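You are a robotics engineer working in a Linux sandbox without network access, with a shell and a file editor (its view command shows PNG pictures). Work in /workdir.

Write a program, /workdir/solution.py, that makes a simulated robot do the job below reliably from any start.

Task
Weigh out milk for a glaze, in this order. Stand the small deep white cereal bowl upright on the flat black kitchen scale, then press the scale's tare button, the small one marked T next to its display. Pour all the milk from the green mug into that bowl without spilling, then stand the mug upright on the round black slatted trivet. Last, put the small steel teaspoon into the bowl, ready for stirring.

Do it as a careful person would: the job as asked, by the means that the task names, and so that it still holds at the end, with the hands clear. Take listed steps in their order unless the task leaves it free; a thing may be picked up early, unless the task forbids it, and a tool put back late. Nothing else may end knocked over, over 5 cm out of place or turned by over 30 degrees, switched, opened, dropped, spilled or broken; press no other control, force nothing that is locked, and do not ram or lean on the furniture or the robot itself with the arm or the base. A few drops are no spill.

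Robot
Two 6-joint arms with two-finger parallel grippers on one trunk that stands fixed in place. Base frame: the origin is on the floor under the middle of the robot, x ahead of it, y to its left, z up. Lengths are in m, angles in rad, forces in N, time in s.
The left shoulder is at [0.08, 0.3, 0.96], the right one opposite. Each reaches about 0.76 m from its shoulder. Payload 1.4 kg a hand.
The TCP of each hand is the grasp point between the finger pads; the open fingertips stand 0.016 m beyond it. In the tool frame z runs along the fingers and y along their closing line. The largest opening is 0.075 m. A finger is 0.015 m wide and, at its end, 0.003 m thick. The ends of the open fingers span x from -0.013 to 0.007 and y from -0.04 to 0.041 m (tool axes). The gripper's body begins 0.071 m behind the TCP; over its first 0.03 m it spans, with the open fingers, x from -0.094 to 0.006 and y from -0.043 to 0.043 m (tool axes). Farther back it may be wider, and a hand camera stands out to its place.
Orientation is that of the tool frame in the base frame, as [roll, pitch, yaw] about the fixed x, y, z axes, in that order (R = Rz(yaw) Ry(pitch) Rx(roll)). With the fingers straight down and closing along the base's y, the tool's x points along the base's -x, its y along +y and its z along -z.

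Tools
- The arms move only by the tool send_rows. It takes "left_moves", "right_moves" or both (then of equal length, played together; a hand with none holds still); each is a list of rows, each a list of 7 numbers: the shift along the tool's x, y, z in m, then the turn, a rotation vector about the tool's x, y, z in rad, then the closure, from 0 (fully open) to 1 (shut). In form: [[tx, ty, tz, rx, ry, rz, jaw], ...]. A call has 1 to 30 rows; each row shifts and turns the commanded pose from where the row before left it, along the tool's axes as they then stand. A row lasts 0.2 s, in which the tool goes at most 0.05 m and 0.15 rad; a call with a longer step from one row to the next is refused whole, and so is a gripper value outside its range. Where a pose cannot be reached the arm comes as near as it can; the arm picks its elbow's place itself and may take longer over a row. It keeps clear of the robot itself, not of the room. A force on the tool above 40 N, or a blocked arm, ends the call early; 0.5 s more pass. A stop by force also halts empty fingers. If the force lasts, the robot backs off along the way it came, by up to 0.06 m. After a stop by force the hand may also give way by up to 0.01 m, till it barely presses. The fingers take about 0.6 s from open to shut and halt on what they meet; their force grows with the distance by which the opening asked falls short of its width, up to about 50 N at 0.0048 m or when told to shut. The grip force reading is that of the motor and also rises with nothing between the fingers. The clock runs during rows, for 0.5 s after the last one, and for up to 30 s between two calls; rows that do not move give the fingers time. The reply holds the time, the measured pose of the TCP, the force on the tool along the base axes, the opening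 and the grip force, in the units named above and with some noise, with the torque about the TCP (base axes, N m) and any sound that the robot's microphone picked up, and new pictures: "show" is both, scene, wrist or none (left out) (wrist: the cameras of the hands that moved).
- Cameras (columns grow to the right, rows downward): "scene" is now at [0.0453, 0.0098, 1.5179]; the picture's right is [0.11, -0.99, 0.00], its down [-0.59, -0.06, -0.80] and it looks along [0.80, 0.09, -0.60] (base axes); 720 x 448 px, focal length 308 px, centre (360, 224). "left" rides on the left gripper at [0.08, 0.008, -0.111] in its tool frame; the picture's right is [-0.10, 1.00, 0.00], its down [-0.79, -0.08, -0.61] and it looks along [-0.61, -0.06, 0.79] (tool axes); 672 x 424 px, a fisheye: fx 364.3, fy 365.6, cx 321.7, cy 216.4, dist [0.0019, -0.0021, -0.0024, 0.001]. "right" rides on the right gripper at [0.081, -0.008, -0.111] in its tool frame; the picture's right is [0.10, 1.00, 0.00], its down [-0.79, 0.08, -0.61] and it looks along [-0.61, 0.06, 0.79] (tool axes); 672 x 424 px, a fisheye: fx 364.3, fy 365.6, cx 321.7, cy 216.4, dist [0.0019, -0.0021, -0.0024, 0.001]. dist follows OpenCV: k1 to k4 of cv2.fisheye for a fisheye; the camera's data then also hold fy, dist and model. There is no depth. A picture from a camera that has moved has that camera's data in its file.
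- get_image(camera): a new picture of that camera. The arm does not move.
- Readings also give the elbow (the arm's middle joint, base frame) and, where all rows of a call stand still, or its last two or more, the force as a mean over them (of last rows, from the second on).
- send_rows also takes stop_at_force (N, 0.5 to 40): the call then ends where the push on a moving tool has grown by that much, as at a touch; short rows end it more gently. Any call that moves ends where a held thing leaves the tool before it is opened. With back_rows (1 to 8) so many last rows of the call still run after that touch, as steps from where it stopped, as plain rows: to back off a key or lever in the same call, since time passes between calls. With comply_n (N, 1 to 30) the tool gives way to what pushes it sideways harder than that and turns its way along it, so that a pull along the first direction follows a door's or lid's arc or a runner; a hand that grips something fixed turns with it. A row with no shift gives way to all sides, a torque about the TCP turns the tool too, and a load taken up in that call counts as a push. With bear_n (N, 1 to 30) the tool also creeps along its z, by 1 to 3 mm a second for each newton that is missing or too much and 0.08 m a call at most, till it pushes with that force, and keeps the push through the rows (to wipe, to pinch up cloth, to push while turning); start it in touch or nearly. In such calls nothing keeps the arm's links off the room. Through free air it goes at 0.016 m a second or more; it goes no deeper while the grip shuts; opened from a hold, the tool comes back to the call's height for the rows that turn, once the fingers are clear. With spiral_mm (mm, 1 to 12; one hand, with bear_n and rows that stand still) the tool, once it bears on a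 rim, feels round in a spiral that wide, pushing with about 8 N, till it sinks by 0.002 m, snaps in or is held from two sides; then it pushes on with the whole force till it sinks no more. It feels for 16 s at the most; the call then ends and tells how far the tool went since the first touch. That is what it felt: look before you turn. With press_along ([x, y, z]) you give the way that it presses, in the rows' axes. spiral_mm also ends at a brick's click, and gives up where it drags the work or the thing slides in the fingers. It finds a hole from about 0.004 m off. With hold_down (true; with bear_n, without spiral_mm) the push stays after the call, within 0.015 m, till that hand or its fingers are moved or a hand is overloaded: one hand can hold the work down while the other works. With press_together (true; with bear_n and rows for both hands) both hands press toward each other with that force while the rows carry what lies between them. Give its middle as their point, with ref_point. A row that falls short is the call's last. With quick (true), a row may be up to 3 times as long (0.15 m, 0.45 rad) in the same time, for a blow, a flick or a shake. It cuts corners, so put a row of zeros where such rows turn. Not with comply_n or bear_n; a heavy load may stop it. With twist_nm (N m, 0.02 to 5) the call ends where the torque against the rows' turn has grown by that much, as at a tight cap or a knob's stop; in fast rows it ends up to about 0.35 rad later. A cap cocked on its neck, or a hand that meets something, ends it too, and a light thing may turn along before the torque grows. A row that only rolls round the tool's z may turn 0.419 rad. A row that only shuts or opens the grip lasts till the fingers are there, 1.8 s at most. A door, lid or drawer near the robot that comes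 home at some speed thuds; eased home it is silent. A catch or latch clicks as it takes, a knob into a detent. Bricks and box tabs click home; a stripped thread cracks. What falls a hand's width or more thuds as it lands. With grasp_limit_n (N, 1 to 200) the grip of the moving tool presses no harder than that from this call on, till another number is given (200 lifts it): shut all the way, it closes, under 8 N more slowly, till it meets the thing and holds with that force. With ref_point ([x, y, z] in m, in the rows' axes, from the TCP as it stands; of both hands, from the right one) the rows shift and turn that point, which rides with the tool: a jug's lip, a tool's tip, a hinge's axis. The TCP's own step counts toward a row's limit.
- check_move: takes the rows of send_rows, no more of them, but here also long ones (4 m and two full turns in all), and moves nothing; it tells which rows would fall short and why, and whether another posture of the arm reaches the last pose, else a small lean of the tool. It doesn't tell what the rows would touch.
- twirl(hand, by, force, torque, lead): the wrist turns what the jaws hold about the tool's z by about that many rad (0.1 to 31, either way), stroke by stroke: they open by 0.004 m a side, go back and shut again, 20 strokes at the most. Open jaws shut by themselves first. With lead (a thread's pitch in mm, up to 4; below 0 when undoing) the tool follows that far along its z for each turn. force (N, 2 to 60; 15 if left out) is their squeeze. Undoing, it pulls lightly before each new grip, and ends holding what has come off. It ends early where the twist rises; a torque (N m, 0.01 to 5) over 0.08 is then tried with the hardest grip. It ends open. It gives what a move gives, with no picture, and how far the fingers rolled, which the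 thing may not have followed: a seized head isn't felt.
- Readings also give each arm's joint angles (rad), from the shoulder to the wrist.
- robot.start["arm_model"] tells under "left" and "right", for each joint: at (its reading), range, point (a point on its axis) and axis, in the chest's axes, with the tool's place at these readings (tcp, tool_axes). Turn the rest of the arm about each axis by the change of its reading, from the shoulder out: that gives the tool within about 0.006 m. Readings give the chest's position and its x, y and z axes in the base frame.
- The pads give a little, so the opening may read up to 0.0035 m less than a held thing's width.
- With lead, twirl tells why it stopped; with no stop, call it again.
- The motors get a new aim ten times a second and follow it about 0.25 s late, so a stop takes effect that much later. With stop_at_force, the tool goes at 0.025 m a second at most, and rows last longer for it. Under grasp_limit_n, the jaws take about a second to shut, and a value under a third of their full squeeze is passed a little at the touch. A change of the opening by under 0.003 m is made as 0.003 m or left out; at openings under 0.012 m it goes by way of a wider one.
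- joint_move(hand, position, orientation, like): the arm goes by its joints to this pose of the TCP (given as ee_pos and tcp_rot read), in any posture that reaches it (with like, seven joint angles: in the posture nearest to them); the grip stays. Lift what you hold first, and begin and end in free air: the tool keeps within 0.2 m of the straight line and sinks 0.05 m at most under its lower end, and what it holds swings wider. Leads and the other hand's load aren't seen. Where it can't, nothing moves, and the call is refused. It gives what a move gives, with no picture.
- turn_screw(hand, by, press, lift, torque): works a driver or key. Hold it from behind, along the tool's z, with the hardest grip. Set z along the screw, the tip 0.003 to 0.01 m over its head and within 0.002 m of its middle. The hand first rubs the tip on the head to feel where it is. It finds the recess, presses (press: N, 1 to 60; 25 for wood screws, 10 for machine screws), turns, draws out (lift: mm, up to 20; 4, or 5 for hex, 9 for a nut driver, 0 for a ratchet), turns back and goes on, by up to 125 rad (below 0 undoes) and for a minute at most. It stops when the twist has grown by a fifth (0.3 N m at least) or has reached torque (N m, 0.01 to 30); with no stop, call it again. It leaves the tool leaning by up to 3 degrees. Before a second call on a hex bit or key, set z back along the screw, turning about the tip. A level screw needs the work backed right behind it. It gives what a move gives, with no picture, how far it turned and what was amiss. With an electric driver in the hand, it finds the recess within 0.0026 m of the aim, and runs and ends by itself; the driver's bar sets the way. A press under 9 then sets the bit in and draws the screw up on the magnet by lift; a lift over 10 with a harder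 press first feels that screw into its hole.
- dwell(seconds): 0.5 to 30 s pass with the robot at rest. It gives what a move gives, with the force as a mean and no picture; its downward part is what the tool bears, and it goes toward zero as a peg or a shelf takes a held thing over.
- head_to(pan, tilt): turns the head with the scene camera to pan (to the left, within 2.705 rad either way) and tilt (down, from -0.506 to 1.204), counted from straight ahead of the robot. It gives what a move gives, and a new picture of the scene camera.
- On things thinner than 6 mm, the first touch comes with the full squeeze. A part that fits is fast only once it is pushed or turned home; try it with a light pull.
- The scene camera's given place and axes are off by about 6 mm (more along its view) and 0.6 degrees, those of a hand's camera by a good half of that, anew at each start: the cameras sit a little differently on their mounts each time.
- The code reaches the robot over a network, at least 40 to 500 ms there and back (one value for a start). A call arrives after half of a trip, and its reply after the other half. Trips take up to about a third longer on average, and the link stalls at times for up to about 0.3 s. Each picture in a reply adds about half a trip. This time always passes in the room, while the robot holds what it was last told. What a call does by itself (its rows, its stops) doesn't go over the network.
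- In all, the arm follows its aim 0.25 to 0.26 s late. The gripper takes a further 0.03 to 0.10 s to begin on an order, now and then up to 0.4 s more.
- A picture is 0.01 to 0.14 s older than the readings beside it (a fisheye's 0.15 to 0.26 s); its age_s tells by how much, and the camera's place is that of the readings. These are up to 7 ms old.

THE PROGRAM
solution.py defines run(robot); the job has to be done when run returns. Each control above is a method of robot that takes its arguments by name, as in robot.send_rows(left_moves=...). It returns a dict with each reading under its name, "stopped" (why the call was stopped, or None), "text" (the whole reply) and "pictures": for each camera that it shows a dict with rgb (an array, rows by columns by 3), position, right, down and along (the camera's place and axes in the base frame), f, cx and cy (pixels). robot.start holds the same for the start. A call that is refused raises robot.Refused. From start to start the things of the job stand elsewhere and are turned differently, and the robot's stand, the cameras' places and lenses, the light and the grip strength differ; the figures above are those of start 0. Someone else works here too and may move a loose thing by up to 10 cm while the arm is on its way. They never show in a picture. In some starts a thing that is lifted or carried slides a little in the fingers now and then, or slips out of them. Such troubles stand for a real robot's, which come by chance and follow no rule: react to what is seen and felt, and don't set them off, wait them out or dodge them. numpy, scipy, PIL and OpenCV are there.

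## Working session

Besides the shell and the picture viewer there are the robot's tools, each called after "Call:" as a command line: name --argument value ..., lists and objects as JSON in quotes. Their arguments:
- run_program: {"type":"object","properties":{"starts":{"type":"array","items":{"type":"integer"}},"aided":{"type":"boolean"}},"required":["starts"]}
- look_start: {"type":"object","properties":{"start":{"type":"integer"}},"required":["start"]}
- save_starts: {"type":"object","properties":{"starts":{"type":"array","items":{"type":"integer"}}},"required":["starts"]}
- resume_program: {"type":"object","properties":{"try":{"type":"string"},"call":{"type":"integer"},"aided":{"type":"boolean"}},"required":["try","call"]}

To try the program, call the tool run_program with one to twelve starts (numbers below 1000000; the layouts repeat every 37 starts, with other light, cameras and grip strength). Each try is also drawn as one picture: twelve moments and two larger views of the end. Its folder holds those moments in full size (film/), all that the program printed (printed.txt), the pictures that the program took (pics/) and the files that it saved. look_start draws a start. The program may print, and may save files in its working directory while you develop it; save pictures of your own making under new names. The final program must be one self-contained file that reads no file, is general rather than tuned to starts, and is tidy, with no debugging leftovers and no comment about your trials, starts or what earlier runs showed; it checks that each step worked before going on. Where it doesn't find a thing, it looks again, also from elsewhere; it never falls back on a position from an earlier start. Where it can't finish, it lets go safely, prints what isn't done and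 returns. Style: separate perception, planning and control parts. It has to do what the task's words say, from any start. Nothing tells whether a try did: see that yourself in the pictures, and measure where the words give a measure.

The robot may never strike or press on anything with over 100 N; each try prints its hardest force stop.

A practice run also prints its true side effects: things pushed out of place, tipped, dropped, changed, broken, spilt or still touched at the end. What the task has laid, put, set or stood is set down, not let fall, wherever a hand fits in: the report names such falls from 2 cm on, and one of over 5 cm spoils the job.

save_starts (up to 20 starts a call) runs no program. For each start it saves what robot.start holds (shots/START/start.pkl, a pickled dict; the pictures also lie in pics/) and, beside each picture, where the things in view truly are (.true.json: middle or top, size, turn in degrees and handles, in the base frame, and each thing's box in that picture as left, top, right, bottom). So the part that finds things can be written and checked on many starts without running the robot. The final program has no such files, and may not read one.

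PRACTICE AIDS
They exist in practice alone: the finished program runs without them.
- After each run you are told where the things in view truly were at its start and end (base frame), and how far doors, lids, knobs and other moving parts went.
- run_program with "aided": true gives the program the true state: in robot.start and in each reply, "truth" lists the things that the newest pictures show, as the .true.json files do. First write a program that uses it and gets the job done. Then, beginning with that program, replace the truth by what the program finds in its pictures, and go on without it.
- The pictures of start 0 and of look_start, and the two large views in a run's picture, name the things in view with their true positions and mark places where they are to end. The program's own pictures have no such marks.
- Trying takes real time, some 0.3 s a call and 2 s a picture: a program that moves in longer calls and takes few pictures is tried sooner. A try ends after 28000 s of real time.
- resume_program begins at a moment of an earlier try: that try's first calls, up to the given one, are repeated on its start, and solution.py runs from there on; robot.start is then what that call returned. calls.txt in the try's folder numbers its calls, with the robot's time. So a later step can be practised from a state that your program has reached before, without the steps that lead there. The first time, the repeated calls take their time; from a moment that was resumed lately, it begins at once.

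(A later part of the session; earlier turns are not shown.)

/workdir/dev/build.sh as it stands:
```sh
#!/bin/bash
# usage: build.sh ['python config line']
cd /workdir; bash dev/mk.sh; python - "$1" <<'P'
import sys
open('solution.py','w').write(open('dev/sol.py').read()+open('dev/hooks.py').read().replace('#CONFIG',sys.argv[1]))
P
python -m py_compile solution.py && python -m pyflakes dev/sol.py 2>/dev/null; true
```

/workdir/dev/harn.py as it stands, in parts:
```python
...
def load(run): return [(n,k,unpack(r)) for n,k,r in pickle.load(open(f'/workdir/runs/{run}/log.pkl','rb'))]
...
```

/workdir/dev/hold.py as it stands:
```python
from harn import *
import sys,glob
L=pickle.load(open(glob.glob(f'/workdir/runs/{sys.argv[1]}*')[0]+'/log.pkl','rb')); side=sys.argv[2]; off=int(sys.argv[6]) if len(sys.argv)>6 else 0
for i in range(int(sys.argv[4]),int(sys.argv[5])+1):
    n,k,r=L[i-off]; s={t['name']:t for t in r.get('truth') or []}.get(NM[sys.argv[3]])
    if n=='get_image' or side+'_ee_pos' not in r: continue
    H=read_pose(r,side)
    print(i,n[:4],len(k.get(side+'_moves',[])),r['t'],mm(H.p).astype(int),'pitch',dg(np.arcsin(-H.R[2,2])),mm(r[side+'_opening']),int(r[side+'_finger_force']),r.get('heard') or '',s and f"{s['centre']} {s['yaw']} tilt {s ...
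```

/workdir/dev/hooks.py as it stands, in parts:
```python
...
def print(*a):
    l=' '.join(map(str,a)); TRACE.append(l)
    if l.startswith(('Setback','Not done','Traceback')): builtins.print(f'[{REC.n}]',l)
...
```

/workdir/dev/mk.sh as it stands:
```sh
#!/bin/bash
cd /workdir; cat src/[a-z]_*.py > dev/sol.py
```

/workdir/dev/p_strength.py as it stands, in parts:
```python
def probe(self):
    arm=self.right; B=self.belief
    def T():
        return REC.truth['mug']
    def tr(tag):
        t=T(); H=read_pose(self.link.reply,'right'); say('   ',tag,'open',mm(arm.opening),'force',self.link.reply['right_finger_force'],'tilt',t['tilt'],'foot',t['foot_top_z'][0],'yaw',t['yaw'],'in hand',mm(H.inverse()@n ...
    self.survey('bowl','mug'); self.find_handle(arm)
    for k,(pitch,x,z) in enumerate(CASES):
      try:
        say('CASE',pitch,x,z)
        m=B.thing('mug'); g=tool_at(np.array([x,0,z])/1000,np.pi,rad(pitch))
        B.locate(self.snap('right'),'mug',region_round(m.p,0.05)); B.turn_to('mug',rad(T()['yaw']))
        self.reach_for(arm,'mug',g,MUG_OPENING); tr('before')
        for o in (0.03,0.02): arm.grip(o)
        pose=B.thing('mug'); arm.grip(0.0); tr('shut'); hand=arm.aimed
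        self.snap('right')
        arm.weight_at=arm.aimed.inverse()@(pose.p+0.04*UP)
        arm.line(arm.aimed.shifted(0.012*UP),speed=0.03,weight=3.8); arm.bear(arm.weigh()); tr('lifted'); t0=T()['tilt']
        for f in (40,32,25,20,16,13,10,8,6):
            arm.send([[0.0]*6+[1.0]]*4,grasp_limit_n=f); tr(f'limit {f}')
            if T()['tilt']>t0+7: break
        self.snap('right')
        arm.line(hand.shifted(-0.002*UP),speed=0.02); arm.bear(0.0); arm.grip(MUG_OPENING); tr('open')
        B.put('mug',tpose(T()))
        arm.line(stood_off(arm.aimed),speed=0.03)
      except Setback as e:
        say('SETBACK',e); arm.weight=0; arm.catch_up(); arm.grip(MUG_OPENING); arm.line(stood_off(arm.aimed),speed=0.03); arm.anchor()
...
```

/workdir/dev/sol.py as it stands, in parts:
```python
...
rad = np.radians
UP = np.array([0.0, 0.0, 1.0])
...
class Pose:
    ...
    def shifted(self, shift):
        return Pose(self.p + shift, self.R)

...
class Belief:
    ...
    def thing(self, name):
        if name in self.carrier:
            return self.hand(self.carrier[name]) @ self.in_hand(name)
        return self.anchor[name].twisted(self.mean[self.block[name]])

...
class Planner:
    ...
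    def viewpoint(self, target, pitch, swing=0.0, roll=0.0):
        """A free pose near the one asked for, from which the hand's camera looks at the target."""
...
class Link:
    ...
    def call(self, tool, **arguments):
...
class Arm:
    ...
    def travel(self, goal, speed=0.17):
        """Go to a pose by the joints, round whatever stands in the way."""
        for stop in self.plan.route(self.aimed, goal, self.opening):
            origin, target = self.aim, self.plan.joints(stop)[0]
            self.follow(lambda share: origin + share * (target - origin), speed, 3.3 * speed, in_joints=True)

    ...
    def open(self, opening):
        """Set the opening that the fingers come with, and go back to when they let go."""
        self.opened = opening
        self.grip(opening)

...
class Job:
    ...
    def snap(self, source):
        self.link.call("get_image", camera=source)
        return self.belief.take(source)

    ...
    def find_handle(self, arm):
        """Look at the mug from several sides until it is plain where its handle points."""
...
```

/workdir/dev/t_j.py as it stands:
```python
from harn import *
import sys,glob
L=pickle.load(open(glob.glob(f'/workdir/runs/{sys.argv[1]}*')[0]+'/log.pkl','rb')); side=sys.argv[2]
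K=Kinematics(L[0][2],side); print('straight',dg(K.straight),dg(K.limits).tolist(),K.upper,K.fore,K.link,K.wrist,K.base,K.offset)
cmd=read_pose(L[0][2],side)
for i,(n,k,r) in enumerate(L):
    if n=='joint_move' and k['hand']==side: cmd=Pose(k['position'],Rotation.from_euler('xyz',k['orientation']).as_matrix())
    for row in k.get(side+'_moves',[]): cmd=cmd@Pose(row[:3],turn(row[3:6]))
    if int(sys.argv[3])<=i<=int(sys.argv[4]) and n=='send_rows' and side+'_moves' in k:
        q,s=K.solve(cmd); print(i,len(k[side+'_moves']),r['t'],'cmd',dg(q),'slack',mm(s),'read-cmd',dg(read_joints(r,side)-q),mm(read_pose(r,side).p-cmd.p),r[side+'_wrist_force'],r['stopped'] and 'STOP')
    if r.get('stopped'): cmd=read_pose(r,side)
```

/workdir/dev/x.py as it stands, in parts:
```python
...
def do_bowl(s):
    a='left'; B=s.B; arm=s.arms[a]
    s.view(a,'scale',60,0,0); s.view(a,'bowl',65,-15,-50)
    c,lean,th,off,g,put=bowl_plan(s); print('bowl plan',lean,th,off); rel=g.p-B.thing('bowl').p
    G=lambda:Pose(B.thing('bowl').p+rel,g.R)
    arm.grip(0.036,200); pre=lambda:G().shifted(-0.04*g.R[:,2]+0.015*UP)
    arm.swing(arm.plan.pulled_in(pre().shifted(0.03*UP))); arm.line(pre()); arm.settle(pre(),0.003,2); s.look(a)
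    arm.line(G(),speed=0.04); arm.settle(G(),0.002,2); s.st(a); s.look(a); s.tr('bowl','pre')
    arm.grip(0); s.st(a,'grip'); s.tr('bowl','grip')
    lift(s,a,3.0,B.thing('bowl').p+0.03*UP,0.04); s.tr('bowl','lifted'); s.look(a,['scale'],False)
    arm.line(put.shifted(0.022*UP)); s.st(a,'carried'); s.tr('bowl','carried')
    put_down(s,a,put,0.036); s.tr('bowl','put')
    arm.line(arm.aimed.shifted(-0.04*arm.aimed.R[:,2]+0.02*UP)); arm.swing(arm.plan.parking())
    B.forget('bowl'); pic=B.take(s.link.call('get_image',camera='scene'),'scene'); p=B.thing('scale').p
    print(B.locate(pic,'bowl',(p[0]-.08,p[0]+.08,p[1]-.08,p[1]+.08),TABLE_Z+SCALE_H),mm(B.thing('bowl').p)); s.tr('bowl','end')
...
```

```bash
cd /workdir; ls runs | tail -1; grep -E "CASE|force|SETB|-> pitch|>" runs/030_start7/trace.txt | grep -v "stops so far" | cut -c1-150
```

```text
030_start7
[ 10    21] CASE 30 64 66
[ 18    31]  -> pitch 30.0 off [-0.3, 1.0, -0.1] 0.1
[ 18    31]     before open 45.0 force 0.1 tilt 0 foot 0.88 yaw -158.0 in hand [5.6, -2.4, 48.5] pitch 29.0
[ 21    35] grip 0.0 -> 13.7
[ 21    35]     shut open 13.7 force 51.8 tilt 1 foot 0.88 yaw -157.0 in hand [4.3, -1.5, 49.0] pitch 28.9
[ 24    38]     lifted open 13.5 force 51.8 tilt 9 foot 0.878 yaw -157.0 in hand [12.7, -1.8, 47.5] pitch 28.6
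[ 25    40]     limit 40 open 13.5 force 52.2 tilt 9 foot 0.878 yaw -157.0 in hand [12.9, -1.8, 47.5] pitch 28.6
[ 26    41]     limit 32 open 13.7 force 32.1 tilt 10 foot 0.878 yaw -157.0 in hand [13.8, -2.4, 47.5] pitch 28.5
[ 27    42]     limit 25 open 13.9 force 26.7 tilt 10 foot 0.878 yaw -157.0 in hand [13.3, -2.4, 47.3] pitch 28.5
[ 28    44]     limit 20 open 13.9 force 21.5 tilt 11 foot 0.878 yaw -157.0 in hand [15.2, -2.4, 47.1] pitch 28.1
[ 29    45]     limit 16 open 14.1 force 16.0 tilt 12 foot 0.878 yaw -157.0 in hand [14.8, -2.6, 46.6] pitch 28.0
[ 30    46]     limit 13 open 14.1 force 16.1 tilt 12 foot 0.878 yaw -157.0 in hand [15.1, -2.5, 46.8] pitch 28.0
[ 31    48]     limit 10 open 14.1 force 11.2 tilt 13 foot 0.878 yaw -158.0 in hand [16.4, -2.8, 45.9] pitch 27.6
[ 32    49]     limit 8 open 14.1 force 11.3 tilt 14 foot 0.878 yaw -158.0 in hand [16.6, -2.7, 46.0] pitch 27.6
[ 33    51]     limit 6 open 14.3 force 5.1 tilt 14 foot 0.878 yaw -158.0 in hand [17.3, -2.0, 45.2] pitch 27.5
[ 37    56]     open open 45.2 force 0.0 tilt 0 foot 0.88 yaw -146.0 in hand [10.6, -8.3, 44.0] pitch 28.0
[ 38    58] CASE 21 64 73
[ 46    66]  -> pitch 21.0 off [-1.1, -0.1, 0.7] 0.4
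[ 46    66]     before open 45.2 force 0.1 tilt 0 foot 0.88 yaw -146.0 in hand [20.7, -3.5, 50.1] pitch 19.4
[ 49    69] grip 0.0 -> 20.3
[ 49    69]     shut open 20.3 force 48.7 tilt 0 foot 0.88 yaw -146.0 in hand [19.4, -4.1, 50.2] pitch 19.7
[ 52    73]     lifted open 20.1 force 46.8 tilt 15 foot 0.878 yaw -146.0 in hand [29.7, -3.6, 44.1] pitch 18.6
[ 53    74]     limit 40 open 20.1 force 47.1 tilt 15 foot 0.878 yaw -146.0 in hand [29.9, -3.6, 44.1] pitch 18.6
[ 54    76]     limit 32 open 20.1 force 31.8 tilt 15 foot 0.878 yaw -146.0 in hand [30.0, -3.3, 44.1] pitch 18.6
[ 55    77]     limit 25 open 20.3 force 26.7 tilt 16 foot 0.878 yaw -146.0 in hand [30.3, -3.7, 44.4] pitch 18.6
[ 56    78]     limit 20 open 20.3 force 20.6 tilt 16 foot 0.878 yaw -146.0 in hand [30.4, -3.4, 44.4] pitch 18.6
[ 57    80]     limit 16 open 20.5 force 16.5 tilt 16 foot 0.878 yaw -146.0 in hand [30.7, -3.7, 44.3] pitch 18.5
[ 58    81]     limit 13 open 20.5 force 16.0 tilt 16 foot 0.878 yaw -146.0 in hand [30.9, -3.7, 44.4] pitch 18.5
[ 59    83]     limit 10 open 20.5 force 11.0 tilt 16 foot 0.878 yaw -146.0 in hand [30.1, -3.3, 44.1] pitch 18.5
[ 60    84]     limit 8 open 20.5 force 11.1 tilt 16 foot 0.878 yaw -146.0 in hand [30.3, -3.3, 44.2] pitch 18.5
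[ 61    85]     limit 6 open 16.3 force 7.2 tilt 21 foot 0.877 yaw -147.0 in hand [40.4, -3.4, 45.9] pitch 16.5
[ 65    90]     open open 45.0 force 0.0 tilt 0 foot 0.88 yaw -149.0 in hand [26.8, -4.2, 42.7] pitch 18.8
[ 66    93] CASE 21 58 73
[ 74   100]  -> pitch 21.0 off [-0.3, 0.0, 1.1] 0.3
[ 74   100]     before open 45.0 force 0.1 tilt 0 foot 0.88 yaw -149.0 in hand [22.3, -5.8, 43.0] pitch 19.2
[ 77   103] grip 0.0 -> 21.5
[ 77   103]     shut open 21.5 force 50.1 tilt 0 foot 0.88 yaw -150.0 in hand [21.6, -5.0, 45.5] pitch 19.0
[ 80   107]     lifted open 21.5 force 50.7 tilt 10 foot 0.878 yaw -150.0 in hand [29.9, -5.1, 43.0] pitch 18.9
[ 81   108]     limit 40 open 21.5 force 49.5 tilt 10 foot 0.878 yaw -150.0 in hand [29.3, -5.2, 42.7] pitch 18.9
[ 82   110]     limit 32 open 21.5 force 32.3 tilt 11 foot 0.878 yaw -150.0 in hand [29.7, -4.7, 42.7] pitch 18.9
[ 83   111]     limit 25 open 21.7 force 26.3 tilt 12 foot 0.878 yaw -151.0 in hand [30.4, -4.9, 42.2] pitch 18.7
[ 84   112]     limit 20 open 21.7 force 21.1 tilt 13 foot 0.877 yaw -151.0 in hand [30.6, -5.8, 41.1] pitch 18.5
[ 85   114]     limit 16 open 21.9 force 16.3 tilt 15 foot 0.877 yaw -151.0 in hand [31.5, -5.7, 40.5] pitch 18.2
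[ 86   115]     limit 13 open 21.9 force 16.4 tilt 15 foot 0.877 yaw -151.0 in hand [31.8, -5.6, 40.5] pitch 18.2
[ 87   116]     limit 10 open 21.9 force 11.0 tilt 16 foot 0.877 yaw -151.0 in hand [32.1, -5.7, 40.4] pitch 18.1
[ 88   118]     limit 8 open 21.9 force 11.1 tilt 16 foot 0.877 yaw -151.0 in hand [32.4, -5.3, 39.7] pitch 18.1
[ 89   119]     limit 6 open 22.0 force 6.1 tilt 17 foot 0.877 yaw -151.0 in hand [32.3, -5.4, 39.3] pitch 18.0
[ 93   124]     open open 45.0 force 0.1 tilt 0 foot 0.88 yaw -137.0 in hand [26.7, -9.9, 44.9] pitch 18.4
[ 94   127] CASE 21 58 67
[101   133]  -> pitch 21.0 off [0.0, -1.0, -0.2] 0.3
[101   133]     before open 45.0 force 0.1 tilt 0 foot 0.88 yaw -141.0 in hand [15.6, -2.2, 42.4] pitch 19.5
[104   136] grip 0.0 -> 13.7
[104   136]     shut open 13.7 force 52.0 tilt 1 foot 0.88 yaw -141.0 in hand [11.6, -3.7, 44.8] pitch 19.4
[107   140]     lifted open 13.7 force 52.3 tilt 2 foot 0.884 yaw -141.0 in hand [15.2, -3.1, 44.8] pitch 19.8
[108   141]     limit 40 open 13.7 force 52.7 tilt 2 foot 0.884 yaw -141.0 in hand [15.4, -4.1, 45.5] pitch 19.7
[109   142]     limit 32 open 13.9 force 32.1 tilt 7 foot 0.879 yaw -142.0 in hand [19.7, -3.7, 43.1] pitch 19.5
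[110   144]     limit 25 open 13.9 force 26.1 tilt 8 foot 0.879 yaw -142.0 in hand [19.4, -3.6, 42.6] pitch 19.4
[111   145]     limit 20 open 13.9 force 21.4 tilt 9 foot 0.879 yaw -142.0 in hand [20.4, -4.3, 41.4] pitch 19.1
[112   147]     limit 16 open 14.1 force 15.6 tilt 10 foot 0.879 yaw -142.0 in hand [21.4, -4.4, 41.5] pitch 19.0
      #116> right hand out of reach, approached as far as the arm can: row 1 (row 1: the arm can't take that pose from this posture; short by 0.0 m an
[116   152]     open open 45.0 force 0.0 tilt 0 foot 0.88 yaw -142.0 in hand [27.1, -3.2, 43.3] pitch 17.1
[117   154] CASE 30 58 68
[129   166]  -> pitch 30.0 off [-0.8, -0.2, 0.3] 0.2
[129   166]     before open 45.0 force 0.0 tilt 0 foot 0.88 yaw -142.0 in hand [11.2, -4.5, 42.5] pitch 28.4
[132   170] grip 0.0 -> 13.7
[132   170]     shut open 13.7 force 52.3 tilt 2 foot 0.88 yaw -143.0 in hand [5.6, -3.9, 47.1] pitch 28.6
[135   174]     lifted open 13.7 force 51.9 tilt 4 foot 0.879 yaw -143.0 in hand [8.9, -3.5, 48.0] pitch 29.8
[136   176]     limit 40 open 13.7 force 52.3 tilt 4 foot 0.879 yaw -143.0 in hand [9.0, -3.7, 48.0] pitch 29.8
[137   177]     limit 32 open 13.7 force 32.3 tilt 4 foot 0.879 yaw -143.0 in hand [9.0, -3.7, 48.1] pitch 29.8
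[138   178]     limit 25 open 13.9 force 26.0 tilt 5 foot 0.879 yaw -143.0 in hand [9.2, -3.8, 48.1] pitch 29.8
[139   180]     limit 20 open 13.9 force 21.6 tilt 5 foot 0.879 yaw -143.0 in hand [9.3, -3.9, 48.1] pitch 29.8
[140   181]     limit 16 open 13.9 force 15.8 tilt 5 foot 0.879 yaw -143.0 in hand [9.4, -3.8, 48.5] pitch 29.7
[141   183]     limit 13 open 13.9 force 16.0 tilt 5 foot 0.879 yaw -143.0 in hand [8.6, -3.8, 48.0] pitch 29.7
[142   184]     limit 10 open 14.1 force 10.7 tilt 6 foot 0.879 yaw -143.0 in hand [10.8, -3.2, 46.7] pitch 29.2
[143   185]     limit 8 open 14.1 force 10.7 tilt 7 foot 0.879 yaw -143.0 in hand [11.0, -3.2, 46.8] pitch 29.1
[144   187]     limit 6 open 14.3 force 6.1 tilt 7 foot 0.879 yaw -143.0 in hand [11.4, -3.3, 46.7] pitch 29.1
      #148> right hand out of reach, approached as far as the arm can: row 1 (row 1: the arm can't take that pose from this posture; short by 0.0 m an
[148   192]     open open 45.2 force 0.0 tilt 0 foot 0.88 yaw -146.0 in hand [25.7, -1.6, 45.7] pitch 25.4
[149   195] CASE 30 58 61
[166   212]  -> pitch 30.0 off [-0.6, 0.9, -0.2] 0.3
[166   212]     before open 45.2 force 0.0 tilt 0 foot 0.88 yaw -146.0 in hand [3.7, -5.3, 41.2] pitch 28.2
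[169   216] grip 0.0 -> 13.1
[169   216]     shut open 13.1 force 52.4 tilt 1 foot 0.88 yaw -147.0 in hand [-1.1, -2.8, 43.3] pitch 28.8
[172   220]     lifted open 13.1 force 52.4 tilt 8 foot 0.879 yaw -147.0 in hand [5.4, -3.2, 41.5] pitch 28.7
[173   222]     limit 40 open 13.1 force 51.8 tilt 8 foot 0.879 yaw -147.0 in hand [5.5, -3.2, 41.6] pitch 28.7
[174   223]     limit 32 open 13.3 force 32.3 tilt 8 foot 0.879 yaw -147.0 in hand [5.5, -3.1, 41.6] pitch 28.7
[175   224]     limit 25 open 13.5 force 26.4 tilt 8 foot 0.879 yaw -147.0 in hand [5.6, -3.6, 41.5] pitch 28.7
[176   226]     limit 20 open 13.5 force 21.1 tilt 8 foot 0.879 yaw -147.0 in hand [5.7, -3.4, 41.6] pitch 28.7
[177   227]     limit 16 open 13.7 force 15.9 tilt 8 foot 0.879 yaw -147.0 in hand [5.6, -3.1, 41.6] pitch 28.7
[178   229]     limit 13 open 13.7 force 16.0 tilt 8 foot 0.879 yaw -147.0 in hand [5.7, -3.1, 41.7] pitch 28.7
[179   230]     limit 10 open 13.7 force 10.7 tilt 8 foot 0.879 yaw -147.0 in hand [5.7, -3.0, 41.7] pitch 28.7
[180   231]     limit 8 open 13.7 force 11.4 tilt 8 foot 0.879 yaw -147.0 in hand [5.7, -3.0, 41.7] pitch 28.7
[181   233]     limit 6 open 13.9 force 6.0 tilt 8 foot 0.879 yaw -147.0 in hand [5.7, -2.9, 41.7] pitch 28.7
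[185   239]     open open 44.8 force 0.0 tilt 0 foot 0.88 yaw -147.0 in hand [0.1, -3.3, 43.0] pitch 26.7
[186   241] CASE 24 58 60
[201   257]  -> pitch 24.0 off [0.3, -1.0, 0.9] 0.2
[201   257]     before open 44.8 force 0.0 tilt 0 foot 0.88 yaw -147.0 in hand [6.6, -1.5, 39.9] pitch 22.3
[204   260] grip 0.0 -> 12.9
[204   260]     shut open 12.9 force 51.9 tilt 0 foot 0.88 yaw -147.0 in hand [2.6, -2.5, 41.1] pitch 23.0
[207   264]     lifted open 13.1 force 52.3 tilt 1 foot 0.887 yaw -148.0 in hand [5.0, -2.8, 41.9] pitch 23.5
[208   266]     limit 40 open 13.1 force 52.3 tilt 1 foot 0.887 yaw -148.0 in hand [4.9, -2.9, 42.0] pitch 23.5
[209   267]     limit 32 open 13.3 force 31.8 tilt 2 foot 0.883 yaw -148.0 in hand [4.5, -2.5, 41.3] pitch 24.1
[210   268]     limit 25 open 13.3 force 26.5 tilt 2 foot 0.883 yaw -148.0 in hand [4.4, -2.7, 41.3] pitch 24.1
[211   270]     limit 20 open 13.3 force 20.2 tilt 2 foot 0.883 yaw -148.0 in hand [4.2, -1.7, 41.8] pitch 24.1
[212   271]     limit 16 open 13.5 force 16.7 tilt 2 foot 0.882 yaw -148.0 in hand [5.7, -2.7, 40.9] pitch 24.1
[213   272]     limit 13 open 13.5 force 16.7 tilt 2 foot 0.882 yaw -148.0 in hand [5.7, -2.7, 40.9] pitch 24.1
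[214   274]     limit 10 open 13.7 force 11.5 tilt 3 foot 0.882 yaw -148.0 in hand [5.7, -2.8, 40.8] pitch 24.1
[215   275]     limit 8 open 13.7 force 10.8 tilt 3 foot 0.882 yaw -148.0 in hand [5.7, -2.8, 40.8] pitch 24.1
[216   277]     limit 6 open 13.7 force 5.7 tilt 3 foot 0.881 yaw -149.0 in hand [5.7, -2.9, 40.7] pitch 24.1
[220   282]     open open 44.6 force 0.0 tilt 0 foot 0.88 yaw -148.0 in hand [4.1, -3.0, 40.6] pitch 21.3
[221   285] CASE 40 59 69
[240   305]  -> pitch 40.0 off [2.2, 1.3, 0.6] 0.2
[240   305]     before open 44.6 force 0.1 tilt 0 foot 0.88 yaw -148.0 in hand [-0.8, -5.4, 44.3] pitch 38.5
[243   309] grip 0.0 -> 15.8
[243   309]     shut open 15.8 force 50.2 tilt 0 foot 0.88 yaw -149.0 in hand [-4.9, -4.4, 47.3] pitch 39.1
[246   313]     lifted open 13.9 force 39.1 tilt 8 foot 0.878 yaw -149.0 in hand [3.7, -4.4, 48.6] pitch 37.3
[247   314]     limit 40 open 13.9 force 39.5 tilt 9 foot 0.878 yaw -149.0 in hand [3.9, -4.4, 48.7] pitch 37.3
[248   316]     limit 32 open 13.9 force 31.7 tilt 9 foot 0.878 yaw -149.0 in hand [3.9, -4.6, 48.7] pitch 37.3
[249   317]     limit 25 open 13.9 force 26.5 tilt 9 foot 0.878 yaw -149.0 in hand [4.0, -4.3, 48.8] pitch 37.3
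[250   318]     limit 20 open 14.1 force 21.1 tilt 9 foot 0.878 yaw -149.0 in hand [4.0, -4.5, 48.8] pitch 37.3
[251   320]     limit 16 open 14.1 force 16.3 tilt 9 foot 0.878 yaw -149.0 in hand [4.0, -4.4, 48.7] pitch 37.3
[252   321]     limit 13 open 14.1 force 16.0 tilt 9 foot 0.878 yaw -149.0 in hand [4.1, -4.4, 48.8] pitch 37.3
[253   323]     limit 10 open 14.1 force 10.7 tilt 9 foot 0.878 yaw -149.0 in hand [4.1, -4.5, 48.8] pitch 37.3
[254   324]     limit 8 open 14.1 force 11.1 tilt 9 foot 0.878 yaw -149.0 in hand [4.1, -4.5, 48.9] pitch 37.3
[255   325]     limit 6 open 14.3 force 5.3 tilt 9 foot 0.878 yaw -149.0 in hand [3.4, -4.4, 48.3] pitch 37.3
      #259> right hand out of reach, approached as far as the arm can: row 1 (row 1: the arm can't take that pose from this posture; short by 0.0 m an
[259   331]     open open 45.2 force 0.1 tilt 0 foot 0.88 yaw -162.0 in hand [17.5, 3.3, 50.1] pitch 34.6
```

```bash
cd /workdir; python - <<'P'
s=open('dev/p_strength.py').read()
s=s.replace("self.find_handle(arm)\n","self.find_handle(arm)\n    self.left.travel(self.left.plan.viewpoint(B.thing('mug')@[0.055,0,0.065],rad(12),rad(-5),rad(85)).shifted([-0.02,0.01,0.01]))\n")
s=s.replace("            self.snap('right')\n","").replace("        self.snap('right')\n","        self.link.call('get_image',camera='left')\n")
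s=s.replace("0.012*UP","0.022*UP").replace("t0+7","t0+9").replace("(40,32,25,20,16,13,10,8,6)","(32,25,20,16,11,6)").replace("hand.shifted(-0.002*UP)","hand.shifted(0.001*UP)")
open('dev/p_strength.py','w').write(s)
P
dev/build.sh "$(cat dev/p_strength.py)
CASES=[(24,58,60),(24,55,60),(24,55,56),(27,55,56),(30,55,52),(30,55,58),(21,55,62),(27,55,62)]"
```

```text
(no output)
```

Call:
run_program --starts '[7]' --aided true

```text
start 7: the program ran to its end; ended at 267 s after 203 calls; force stops 0; side effects: none; picture: runs/031_start7/film.png
truly, at the start (base frame, m): cereal bowl middle [0.685, 0.355, 0.914], turned 6.0 degrees; kitchen scale middle [0.68, 0.135, 0.889], turned -90.0 degrees; kitchen scale tare button middle [0.594, 0.08, 0.899], slid to -0.0 (shut 0.0, open 0.002); mug middle [0.641, -0.026, 0.927], turned -158.0 degrees; trivet middle [0.714, -0.228, 0.889], turned -180.0 degrees; teaspoon middle [0.523, 0.307, 0.887], turned -115.0 degrees
truly, at the end (base frame, m): cereal bowl middle [0.685, 0.355, 0.914], turned 6.0 degrees; kitchen scale middle [0.68, 0.135, 0.889], turned -90.0 degrees; kitchen scale tare button middle [0.594, 0.08, 0.899], slid to -0.0 (shut 0.0, open 0.002); mug middle [0.67, -0.03, 0.927], turned -151.0 degrees; trivet middle [0.714, -0.228, 0.889], turned -180.0 degrees; teaspoon middle [0.523, 0.307, 0.887], turned -115.0 degrees; cutlery drawer middle [0.731, 0.099, 0.725], slid to 0.0 (shut 0.0, open 0.4)
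truly, parts that move: kitchen scale tare button slides from 0 (shut) to 2 (open) mm: -0 at the start, -0 to -0 on the way, -0 at the end; cutlery drawer slides from 0 (shut) to 400 (open) mm: 0 at the start, 0 to 0 on the way, 0 at the end
[203   267] cpu 4
```

```bash
cd /workdir; grep -E "CASE|force|SETB|-> pitch|>" runs/031_start7/trace.txt | grep -v "stops so far\|grip 0" | cut -c1-150; cd dev; python - <<'P'
from harn import *
L=load('031_start7')
ims=[(i,r['pictures']['left']['rgb'][...,::-1]) for i,(n,k,r) in enumerate(L) if n=='get_image' and k['camera']=='left']
print([i for i,_ in ims])
cv2.imwrite('/tmp/m.png',np.vstack([np.hstack([im for _,im in ims[k:k+2]]) for k in (0,2)]))
P
```

```text
[ 11    26] CASE 24 58 60
[ 19    36]  -> pitch 24.0 off [-0.1, -0.0, 0.6] 0.0
[ 19    36]     before open 45.0 force 0.1 tilt 0 foot 0.88 yaw -158.0 in hand [7.8, -1.5, 40.0] pitch 22.6
[ 22    39]     shut open 13.5 force 52.4 tilt 0 foot 0.88 yaw -157.0 in hand [5.0, -1.2, 43.9] pitch 22.6
[ 25    43]     lifted open 13.5 force 51.6 tilt 5 foot 0.888 yaw -157.0 in hand [11.4, -1.9, 43.2] pitch 23.0
[ 26    44]     limit 32 open 13.7 force 31.8 tilt 5 foot 0.889 yaw -157.0 in hand [11.1, -2.0, 44.0] pitch 23.0
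[ 27    46]     limit 25 open 13.7 force 26.1 tilt 5 foot 0.89 yaw -157.0 in hand [11.0, -2.2, 43.2] pitch 22.8
[ 28    47]     limit 20 open 13.7 force 21.4 tilt 5 foot 0.89 yaw -157.0 in hand [11.2, -1.8, 43.2] pitch 22.8
[ 29    48]     limit 16 open 13.9 force 16.1 tilt 5 foot 0.891 yaw -157.0 in hand [11.4, -2.1, 43.3] pitch 22.8
[ 30    50]     limit 11 open 13.9 force 11.1 tilt 5 foot 0.891 yaw -157.0 in hand [11.6, -1.6, 43.3] pitch 22.8
[ 31    51]     limit 6 open 14.1 force 6.1 tilt 5 foot 0.891 yaw -158.0 in hand [11.8, -2.0, 43.3] pitch 22.7
[ 35    58]     open open 45.0 force 0.0 tilt 0 foot 0.88 yaw -158.0 in hand [5.1, -2.5, 44.1] pitch 22.5
[ 36    60] CASE 24 55 60
[ 43    66]  -> pitch 24.0 off [0.7, 0.7, 0.6] 0.2
[ 43    66]     before open 45.0 force 0.3 tilt 0 foot 0.88 yaw -158.0 in hand [7.9, -3.3, 38.5] pitch 22.3
[ 46    70]     shut open 13.5 force 52.3 tilt 1 foot 0.88 yaw -156.0 in hand [5.2, -1.7, 43.2] pitch 22.5
[ 49    73]     lifted open 13.5 force 52.2 tilt 4 foot 0.889 yaw -156.0 in hand [10.7, -1.1, 43.0] pitch 23.0
[ 50    75]     limit 32 open 13.5 force 32.0 tilt 4 foot 0.889 yaw -156.0 in hand [11.0, -0.5, 43.5] pitch 23.0
[ 51    76]     limit 25 open 13.7 force 26.5 tilt 4 foot 0.889 yaw -156.0 in hand [10.2, -0.6, 43.1] pitch 23.0
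[ 52    77]     limit 20 open 13.7 force 20.5 tilt 4 foot 0.889 yaw -156.0 in hand [10.4, -0.5, 43.1] pitch 22.9
[ 53    79]     limit 16 open 13.9 force 16.2 tilt 4 foot 0.889 yaw -156.0 in hand [10.7, -0.4, 43.1] pitch 22.9
[ 54    80]     limit 11 open 13.9 force 11.3 tilt 5 foot 0.889 yaw -156.0 in hand [11.1, -0.3, 43.3] pitch 22.9
[ 55    82]     limit 6 open 13.9 force 5.6 tilt 12 foot 0.877 yaw -157.0 in hand [16.5, -1.3, 42.4] pitch 22.8
[ 59    88]     open open 44.8 force 0.0 tilt 0 foot 0.88 yaw -157.0 in hand [5.5, -3.4, 46.4] pitch 22.0
[ 60    91] CASE 24 55 56
[ 67    96]  -> pitch 24.0 off [-0.2, 0.5, 1.3] 0.1
[ 67    96]     before open 45.0 force 0.2 tilt 0 foot 0.88 yaw -157.0 in hand [5.2, -2.2, 35.6] pitch 22.3
[ 70   100]     shut open 12.9 force 51.9 tilt 0 foot 0.88 yaw -155.0 in hand [2.1, -1.4, 41.4] pitch 22.2
[ 73   103]     lifted open 12.9 force 52.0 tilt 1 foot 0.894 yaw -155.0 in hand [6.3, -1.4, 41.8] pitch 22.8
[ 74   105]     limit 32 open 13.1 force 32.4 tilt 1 foot 0.894 yaw -155.0 in hand [6.9, -1.4, 41.9] pitch 22.7
[ 75   106]     limit 25 open 13.1 force 26.6 tilt 1 foot 0.895 yaw -155.0 in hand [6.7, -1.9, 42.2] pitch 22.5
[ 76   108]     limit 20 open 13.3 force 20.5 tilt 1 foot 0.896 yaw -155.0 in hand [6.8, -1.9, 42.4] pitch 22.5
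[ 77   109]     limit 16 open 13.5 force 15.9 tilt 1 foot 0.896 yaw -155.0 in hand [6.2, -1.9, 42.0] pitch 22.5
[ 78   110]     limit 11 open 13.5 force 10.5 tilt 1 foot 0.896 yaw -155.0 in hand [6.6, -1.7, 42.0] pitch 22.5
[ 79   112]     limit 6 open 13.7 force 5.9 tilt 1 foot 0.896 yaw -155.0 in hand [6.9, -1.6, 42.0] pitch 22.4
[ 83   118]     open open 44.6 force 0.1 tilt 0 foot 0.88 yaw -155.0 in hand [3.5, -3.3, 41.5] pitch 22.0
[ 84   121] CASE 27 55 56
[ 94   131]  -> pitch 27.0 off [-0.8, 0.5, 0.0] 0.3
[ 94   131]     before open 44.6 force 0.8 tilt 0 foot 0.88 yaw -155.0 in hand [3.8, -0.7, 36.5] pitch 25.5
[ 97   134]     shut open 12.7 force 52.2 tilt 0 foot 0.88 yaw -154.0 in hand [-0.7, -2.8, 42.8] pitch 25.5
[100   138]     lifted open 12.9 force 52.3 tilt 4 foot 0.889 yaw -154.0 in hand [5.7, -2.5, 42.9] pitch 25.8
[101   139]     limit 32 open 13.1 force 32.3 tilt 4 foot 0.89 yaw -154.0 in hand [5.9, -3.5, 42.4] pitch 25.7
[102   140]     limit 25 open 13.3 force 26.2 tilt 4 foot 0.89 yaw -154.0 in hand [6.1, -2.4, 42.8] pitch 25.7
[103   142]     limit 20 open 13.5 force 21.5 tilt 4 foot 0.89 yaw -154.0 in hand [6.3, -2.4, 42.7] pitch 25.6
[104   143]     limit 16 open 13.5 force 15.5 tilt 4 foot 0.891 yaw -154.0 in hand [5.7, -3.3, 42.0] pitch 25.6
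[105   144]     limit 11 open 13.5 force 11.0 tilt 4 foot 0.892 yaw -154.0 in hand [5.8, -2.0, 42.2] pitch 25.6
[106   146]     limit 6 open 13.7 force 6.1 tilt 4 foot 0.892 yaw -154.0 in hand [6.1, -2.3, 42.3] pitch 25.6
[110   152]     open open 44.6 force 0.0 tilt 0 foot 0.88 yaw -154.0 in hand [1.1, -3.8, 42.0] pitch 25.1
[111   155] CASE 30 55 52
[118   161]  -> pitch 30.0 off [-0.6, 1.3, 0.5] 0.4
[118   161]     before open 44.6 force 0.5 tilt 0 foot 0.88 yaw -154.0 in hand [-2.1, -2.5, 33.3] pitch 28.3
[121   164]     shut open 12.7 force 51.9 tilt 0 foot 0.88 yaw -153.0 in hand [-6.2, -3.9, 38.2] pitch 28.3
      #124> stopped in row 2 (right hand): the arm was blocked; the commanded pose is now the measured one
[124   168] SETBACK send_rows was stopped: stopped in row 2 (right hand): the arm was blocked; the commanded pose is now the measured one
[127   173] CASE 30 55 58
[134   179]  -> pitch 30.0 off [1.0, 0.1, 0.4] 0.1
[134   179]     before open 45.2 force 0.3 tilt 0 foot 0.88 yaw -152.0 in hand [1.9, -1.8, 36.6] pitch 28.2
[137   182]     shut open 12.7 force 52.1 tilt 2 foot 0.88 yaw -152.0 in hand [-2.7, -5.2, 42.0] pitch 28.3
[140   186]     lifted open 12.7 force 51.8 tilt 7 foot 0.887 yaw -152.0 in hand [4.8, -4.8, 42.2] pitch 28.6
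[141   187]     limit 32 open 12.9 force 32.4 tilt 7 foot 0.887 yaw -152.0 in hand [5.0, -5.1, 42.2] pitch 28.6
[142   189]     limit 25 open 13.1 force 26.4 tilt 7 foot 0.887 yaw -152.0 in hand [4.6, -4.7, 42.0] pitch 28.5
[143   190]     limit 20 open 13.1 force 21.3 tilt 7 foot 0.888 yaw -152.0 in hand [5.4, -4.6, 42.1] pitch 28.4
[144   191]     limit 16 open 13.1 force 15.9 tilt 7 foot 0.888 yaw -152.0 in hand [5.1, -5.3, 41.3] pitch 28.4
[145   193]     limit 11 open 13.3 force 11.0 tilt 7 foot 0.889 yaw -152.0 in hand [5.1, -4.1, 42.0] pitch 28.3
[146   194]     limit 6 open 13.5 force 5.9 tilt 15 foot 0.878 yaw -152.0 in hand [10.7, -4.3, 41.6] pitch 28.1
[150   200]     open open 45.4 force 0.0 tilt 0 foot 0.88 yaw -152.0 in hand [-3.9, -3.3, 45.6] pitch 28.5
[151   203] CASE 21 55 62
[161   212]  -> pitch 21.0 off [2.5, -1.2, -0.2] 0.6
[161   212]     before open 45.4 force 0.1 tilt 0 foot 0.88 yaw -152.0 in hand [10.2, -0.2, 39.4] pitch 19.5
[164   216]     shut open 13.3 force 52.4 tilt 0 foot 0.88 yaw -151.0 in hand [7.2, -3.5, 42.4] pitch 19.7
[167   220]     lifted open 13.9 force 52.3 tilt 17 foot 0.877 yaw -152.0 in hand [33.2, -3.5, 49.3] pitch 17.6
[168   221]     limit 32 open 13.9 force 31.9 tilt 17 foot 0.878 yaw -152.0 in hand [33.6, -2.7, 49.5] pitch 17.5
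[169   222]     limit 25 open 13.9 force 26.3 tilt 17 foot 0.878 yaw -152.0 in hand [33.8, -2.5, 49.5] pitch 17.5
[170   224]     limit 20 open 13.9 force 21.1 tilt 17 foot 0.878 yaw -152.0 in hand [34.0, -2.3, 49.6] pitch 17.5
[171   225]     limit 16 open 14.1 force 15.8 tilt 17 foot 0.878 yaw -152.0 in hand [33.9, -2.9, 49.5] pitch 17.5
[172   227]     limit 11 open 14.1 force 10.7 tilt 18 foot 0.878 yaw -152.0 in hand [34.3, -2.6, 49.3] pitch 17.4
[173   228]     limit 6 open 14.1 force 5.8 tilt 19 foot 0.877 yaw -152.0 in hand [34.9, -2.5, 48.9] pitch 17.1
[177   234]     open open 45.4 force 2.6 tilt 14 foot 0.878 yaw -152.0 in hand [34.4, -3.6, 32.4] pitch 14.7
[178   236] CASE 27 55 62
[186   243]  -> pitch 27.0 off [-1.8, 0.8, 0.2] 0.2
[186   243]     before open 45.0 force 0.0 tilt 0 foot 0.88 yaw -151.0 in hand [9.7, -3.1, 39.8] pitch 24.8
[189   247]     shut open 16.1 force 51.8 tilt 0 foot 0.88 yaw -151.0 in hand [5.5, -4.9, 43.6] pitch 25.1
[192   250]     lifted open 13.9 force 51.9 tilt 12 foot 0.878 yaw -151.0 in hand [17.2, -4.6, 43.3] pitch 25.1
[193   251]     limit 32 open 13.9 force 32.1 tilt 12 foot 0.878 yaw -151.0 in hand [17.6, -4.9, 43.5] pitch 25.1
[194   253]     limit 25 open 14.1 force 26.3 tilt 13 foot 0.878 yaw -151.0 in hand [17.9, -5.1, 43.3] pitch 25.1
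[195   254]     limit 20 open 14.1 force 20.9 tilt 13 foot 0.878 yaw -151.0 in hand [17.2, -5.2, 43.0] pitch 25.1
[196   256]     limit 16 open 14.1 force 16.2 tilt 13 foot 0.879 yaw -151.0 in hand [17.3, -5.3, 43.0] pitch 25.1
[197   257]     limit 11 open 14.3 force 10.9 tilt 13 foot 0.878 yaw -151.0 in hand [17.6, -5.1, 43.0] pitch 25.0
[198   258]     limit 6 open 14.3 force 6.4 tilt 13 foot 0.878 yaw -151.0 in hand [17.4, -5.0, 43.2] pitch 25.0
[202   265]     open open 45.2 force 0.1 tilt 0 foot 0.88 yaw -151.0 in hand [12.1, -4.7, 45.7] pitch 24.4
[23, 32, 47, 56, 71, 80, 98, 107, 122, 138, 147, 165, 174, 190, 199]
```

View /tmp/m.png

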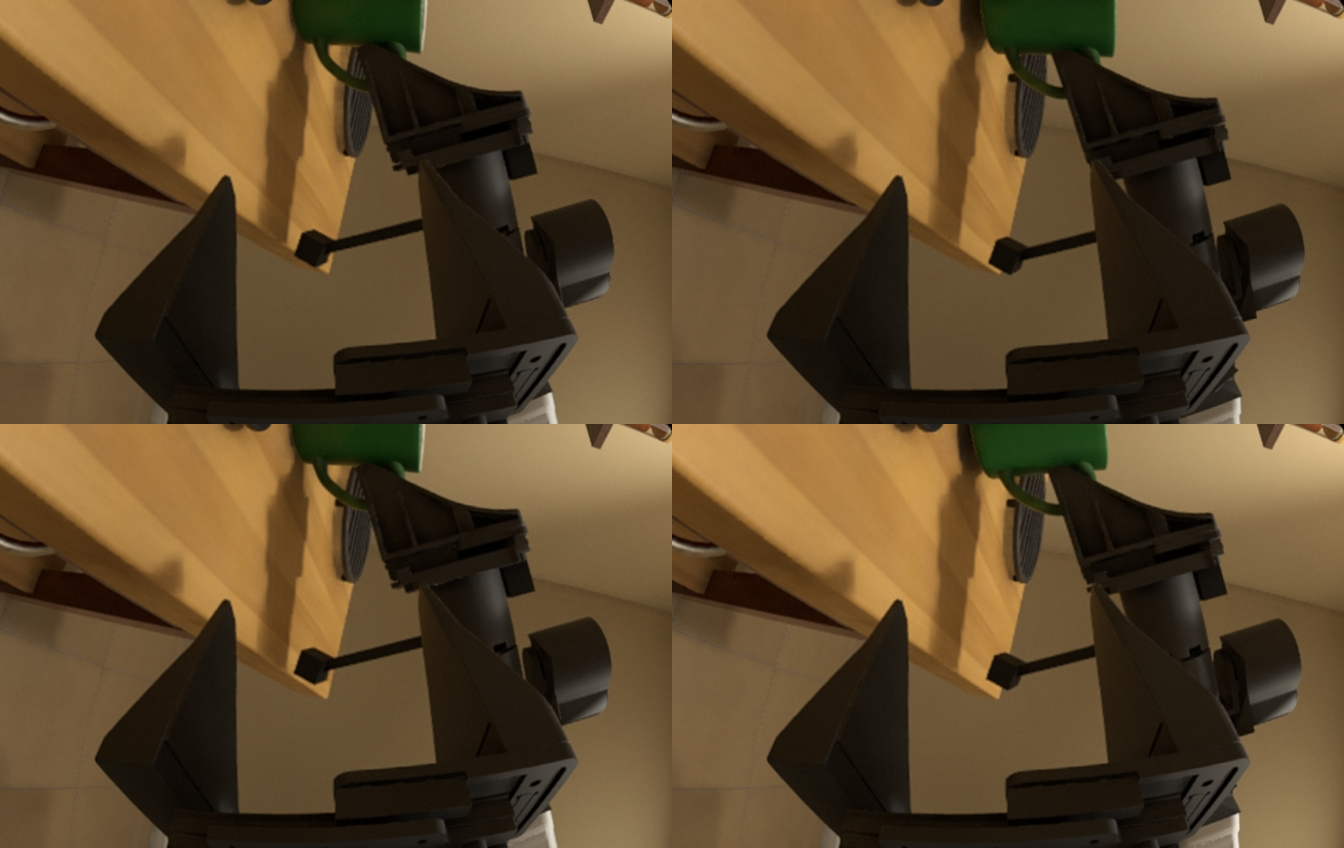

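```bash
cd /workdir/dev; python - <<'P'
from harn import *
L=load('031_start7')
def c(i):
    im=L[i][2]['pictures']['left']['rgb'][...,::-1]
    im=(255*(im/255.)**.6).astype(np.uint8)
    im=cv2.resize(im[0:290,260:520],None,fx=1.8,fy=1.8,interpolation=cv2.INTER_CUBIC); cv2.putText(im,str(i),(5,20),0,.7,(0,0,255),2); return im
cv2.imwrite('/tmp/m.png',np.vstack([np.hstack([c(i) for i in r]) for r in ((71,122,165,190),(80,147,174,199))]))
P
python hold.py 031_start7 right mug 160 168; python t_j.py 031_start7 right 122 124 | tail -2;  python t_j.py 031_start7 right 160 167 | tail -7 | cut -c1-200
```

```text
160 send 3 211.3 [642 -37 946] pitch 19.9 45.4 0  [0.674, -0.023, 0.927] -152.0 tilt 0 foot 0.88 in hand [ 6 -2 39]
161 send 3 212.5 [643 -38 949] pitch 19.5 45.4 0  [0.674, -0.023, 0.927] -152.0 tilt 0 foot 0.88 in hand [10  0 39]
162 send 2 213.9 [643 -37 949] pitch 19.5 30.6 0  [0.677, -0.024, 0.927] -152.0 tilt 0 foot 0.88 in hand [ 9 -3 41]
163 send 2 215.1 [643 -37 949] pitch 19.6 20.5 0  [0.677, -0.024, 0.927] -151.0 tilt 0 foot 0.88 in hand [ 8 -3 41]
164 send 2 216.2 [643 -37 949] pitch 19.7 13.3 52  [0.678, -0.023, 0.928] -151.0 tilt 0 foot 0.88 in hand [ 7 -3 42]
166 send 9 218.7 [645 -37 986] pitch 17.5 13.9 51  [0.68, -0.022, 0.94] -152.0 tilt 17 foot 0.877 in hand [33 -1 49]
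167 send 2 219.7 [645 -35 986] pitch 17.6 13.9 52  [0.68, -0.022, 0.94] -152.0 tilt 17 foot 0.877 in hand [33 -3 49]
168 send 4 221.1 [645 -36 986] pitch 17.5 13.9 31  [0.68, -0.022, 0.94] -152.0 tilt 17 foot 0.878 in hand [33 -2 49]
123 9 166.8 cmd [24.4 39.5 69.   0.2 88.3 -1.1] slack 58.7 read-cmd [ 0.   3.4  1.7  5.1  0.1 -0.1] [-13.8  -6.7 -68.5] [-0.6, 0.7, -7.7] None
124 2 168.2 cmd [24.4 39.5 68.9  0.  88.3 -1.1] slack 58.6 read-cmd [-0.1  3.6  2.   7.8  0.  -0.1] [-20.9 -10.9 -81.2] [-1.9, -0.8, -0.4] STOP
160 3 211.3 cmd [ 23.3  41.3  83.3 -14.3  85.4  -1.3] slack 92.0 read-cmd [-0.1 -0.5  0.6 -0.4  0.  -0. ] [-0.7 -1.1  2.1] [-4.0, -1.3, -1.2] None
161 3 212.5 cmd [ 23.3  41.2  83.  -15.2  86.   -2. ] slack 91.3 read-cmd [-0.1 -0.5  0.7  0.4  0.2  0.3] [-2.1 -2.1 -1.1] [2.7, 1.8, 0.0] None
162 2 213.9 cmd [ 23.3  41.2  83.  -15.2  86.   -2. ] slack 91.3 read-cmd [-0.  -0.5  0.6  0.4  0.   0.3] [-2.5 -0.9 -1.2] [-1.4, -0.1, 1.1] None
163 2 215.1 cmd [ 23.3  41.2  83.  -15.2  86.   -2. ] slack 91.3 read-cmd [ 0.1 -0.5  0.6  0.4  0.2  0.3] [-2.7 -0.8 -1.6] [-3.0, -1.5, -0.2] None
164 2 216.2 cmd [ 23.3  41.2  83.  -15.2  86.   -2. ] slack 91.3 read-cmd [ 0.1 -0.5  0.6  0.4  0.2  0.3] [-2.9 -0.9 -1.8] [-2.3, -1.8, -0.7] None
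166 9 218.7 cmd [ 23.3  36.2  78.6 -16.3  85.8  -1.9] slack 80.5 read-cmd [-0.1  2.   2.3  4.8  0.1 -0.1] [-10.4  -6.4 -58.7] [-2.8, -1.1, -5.9] None
167 2 219.7 cmd [ 23.3  36.4  78.7 -15.9  85.9  -1.9] slack 80.6 read-cmd [0.  1.8 2.2 4.4 0.1 0. ] [-10.6  -4.5 -54.5] [-7.2, -2.9, -5.5] None
```

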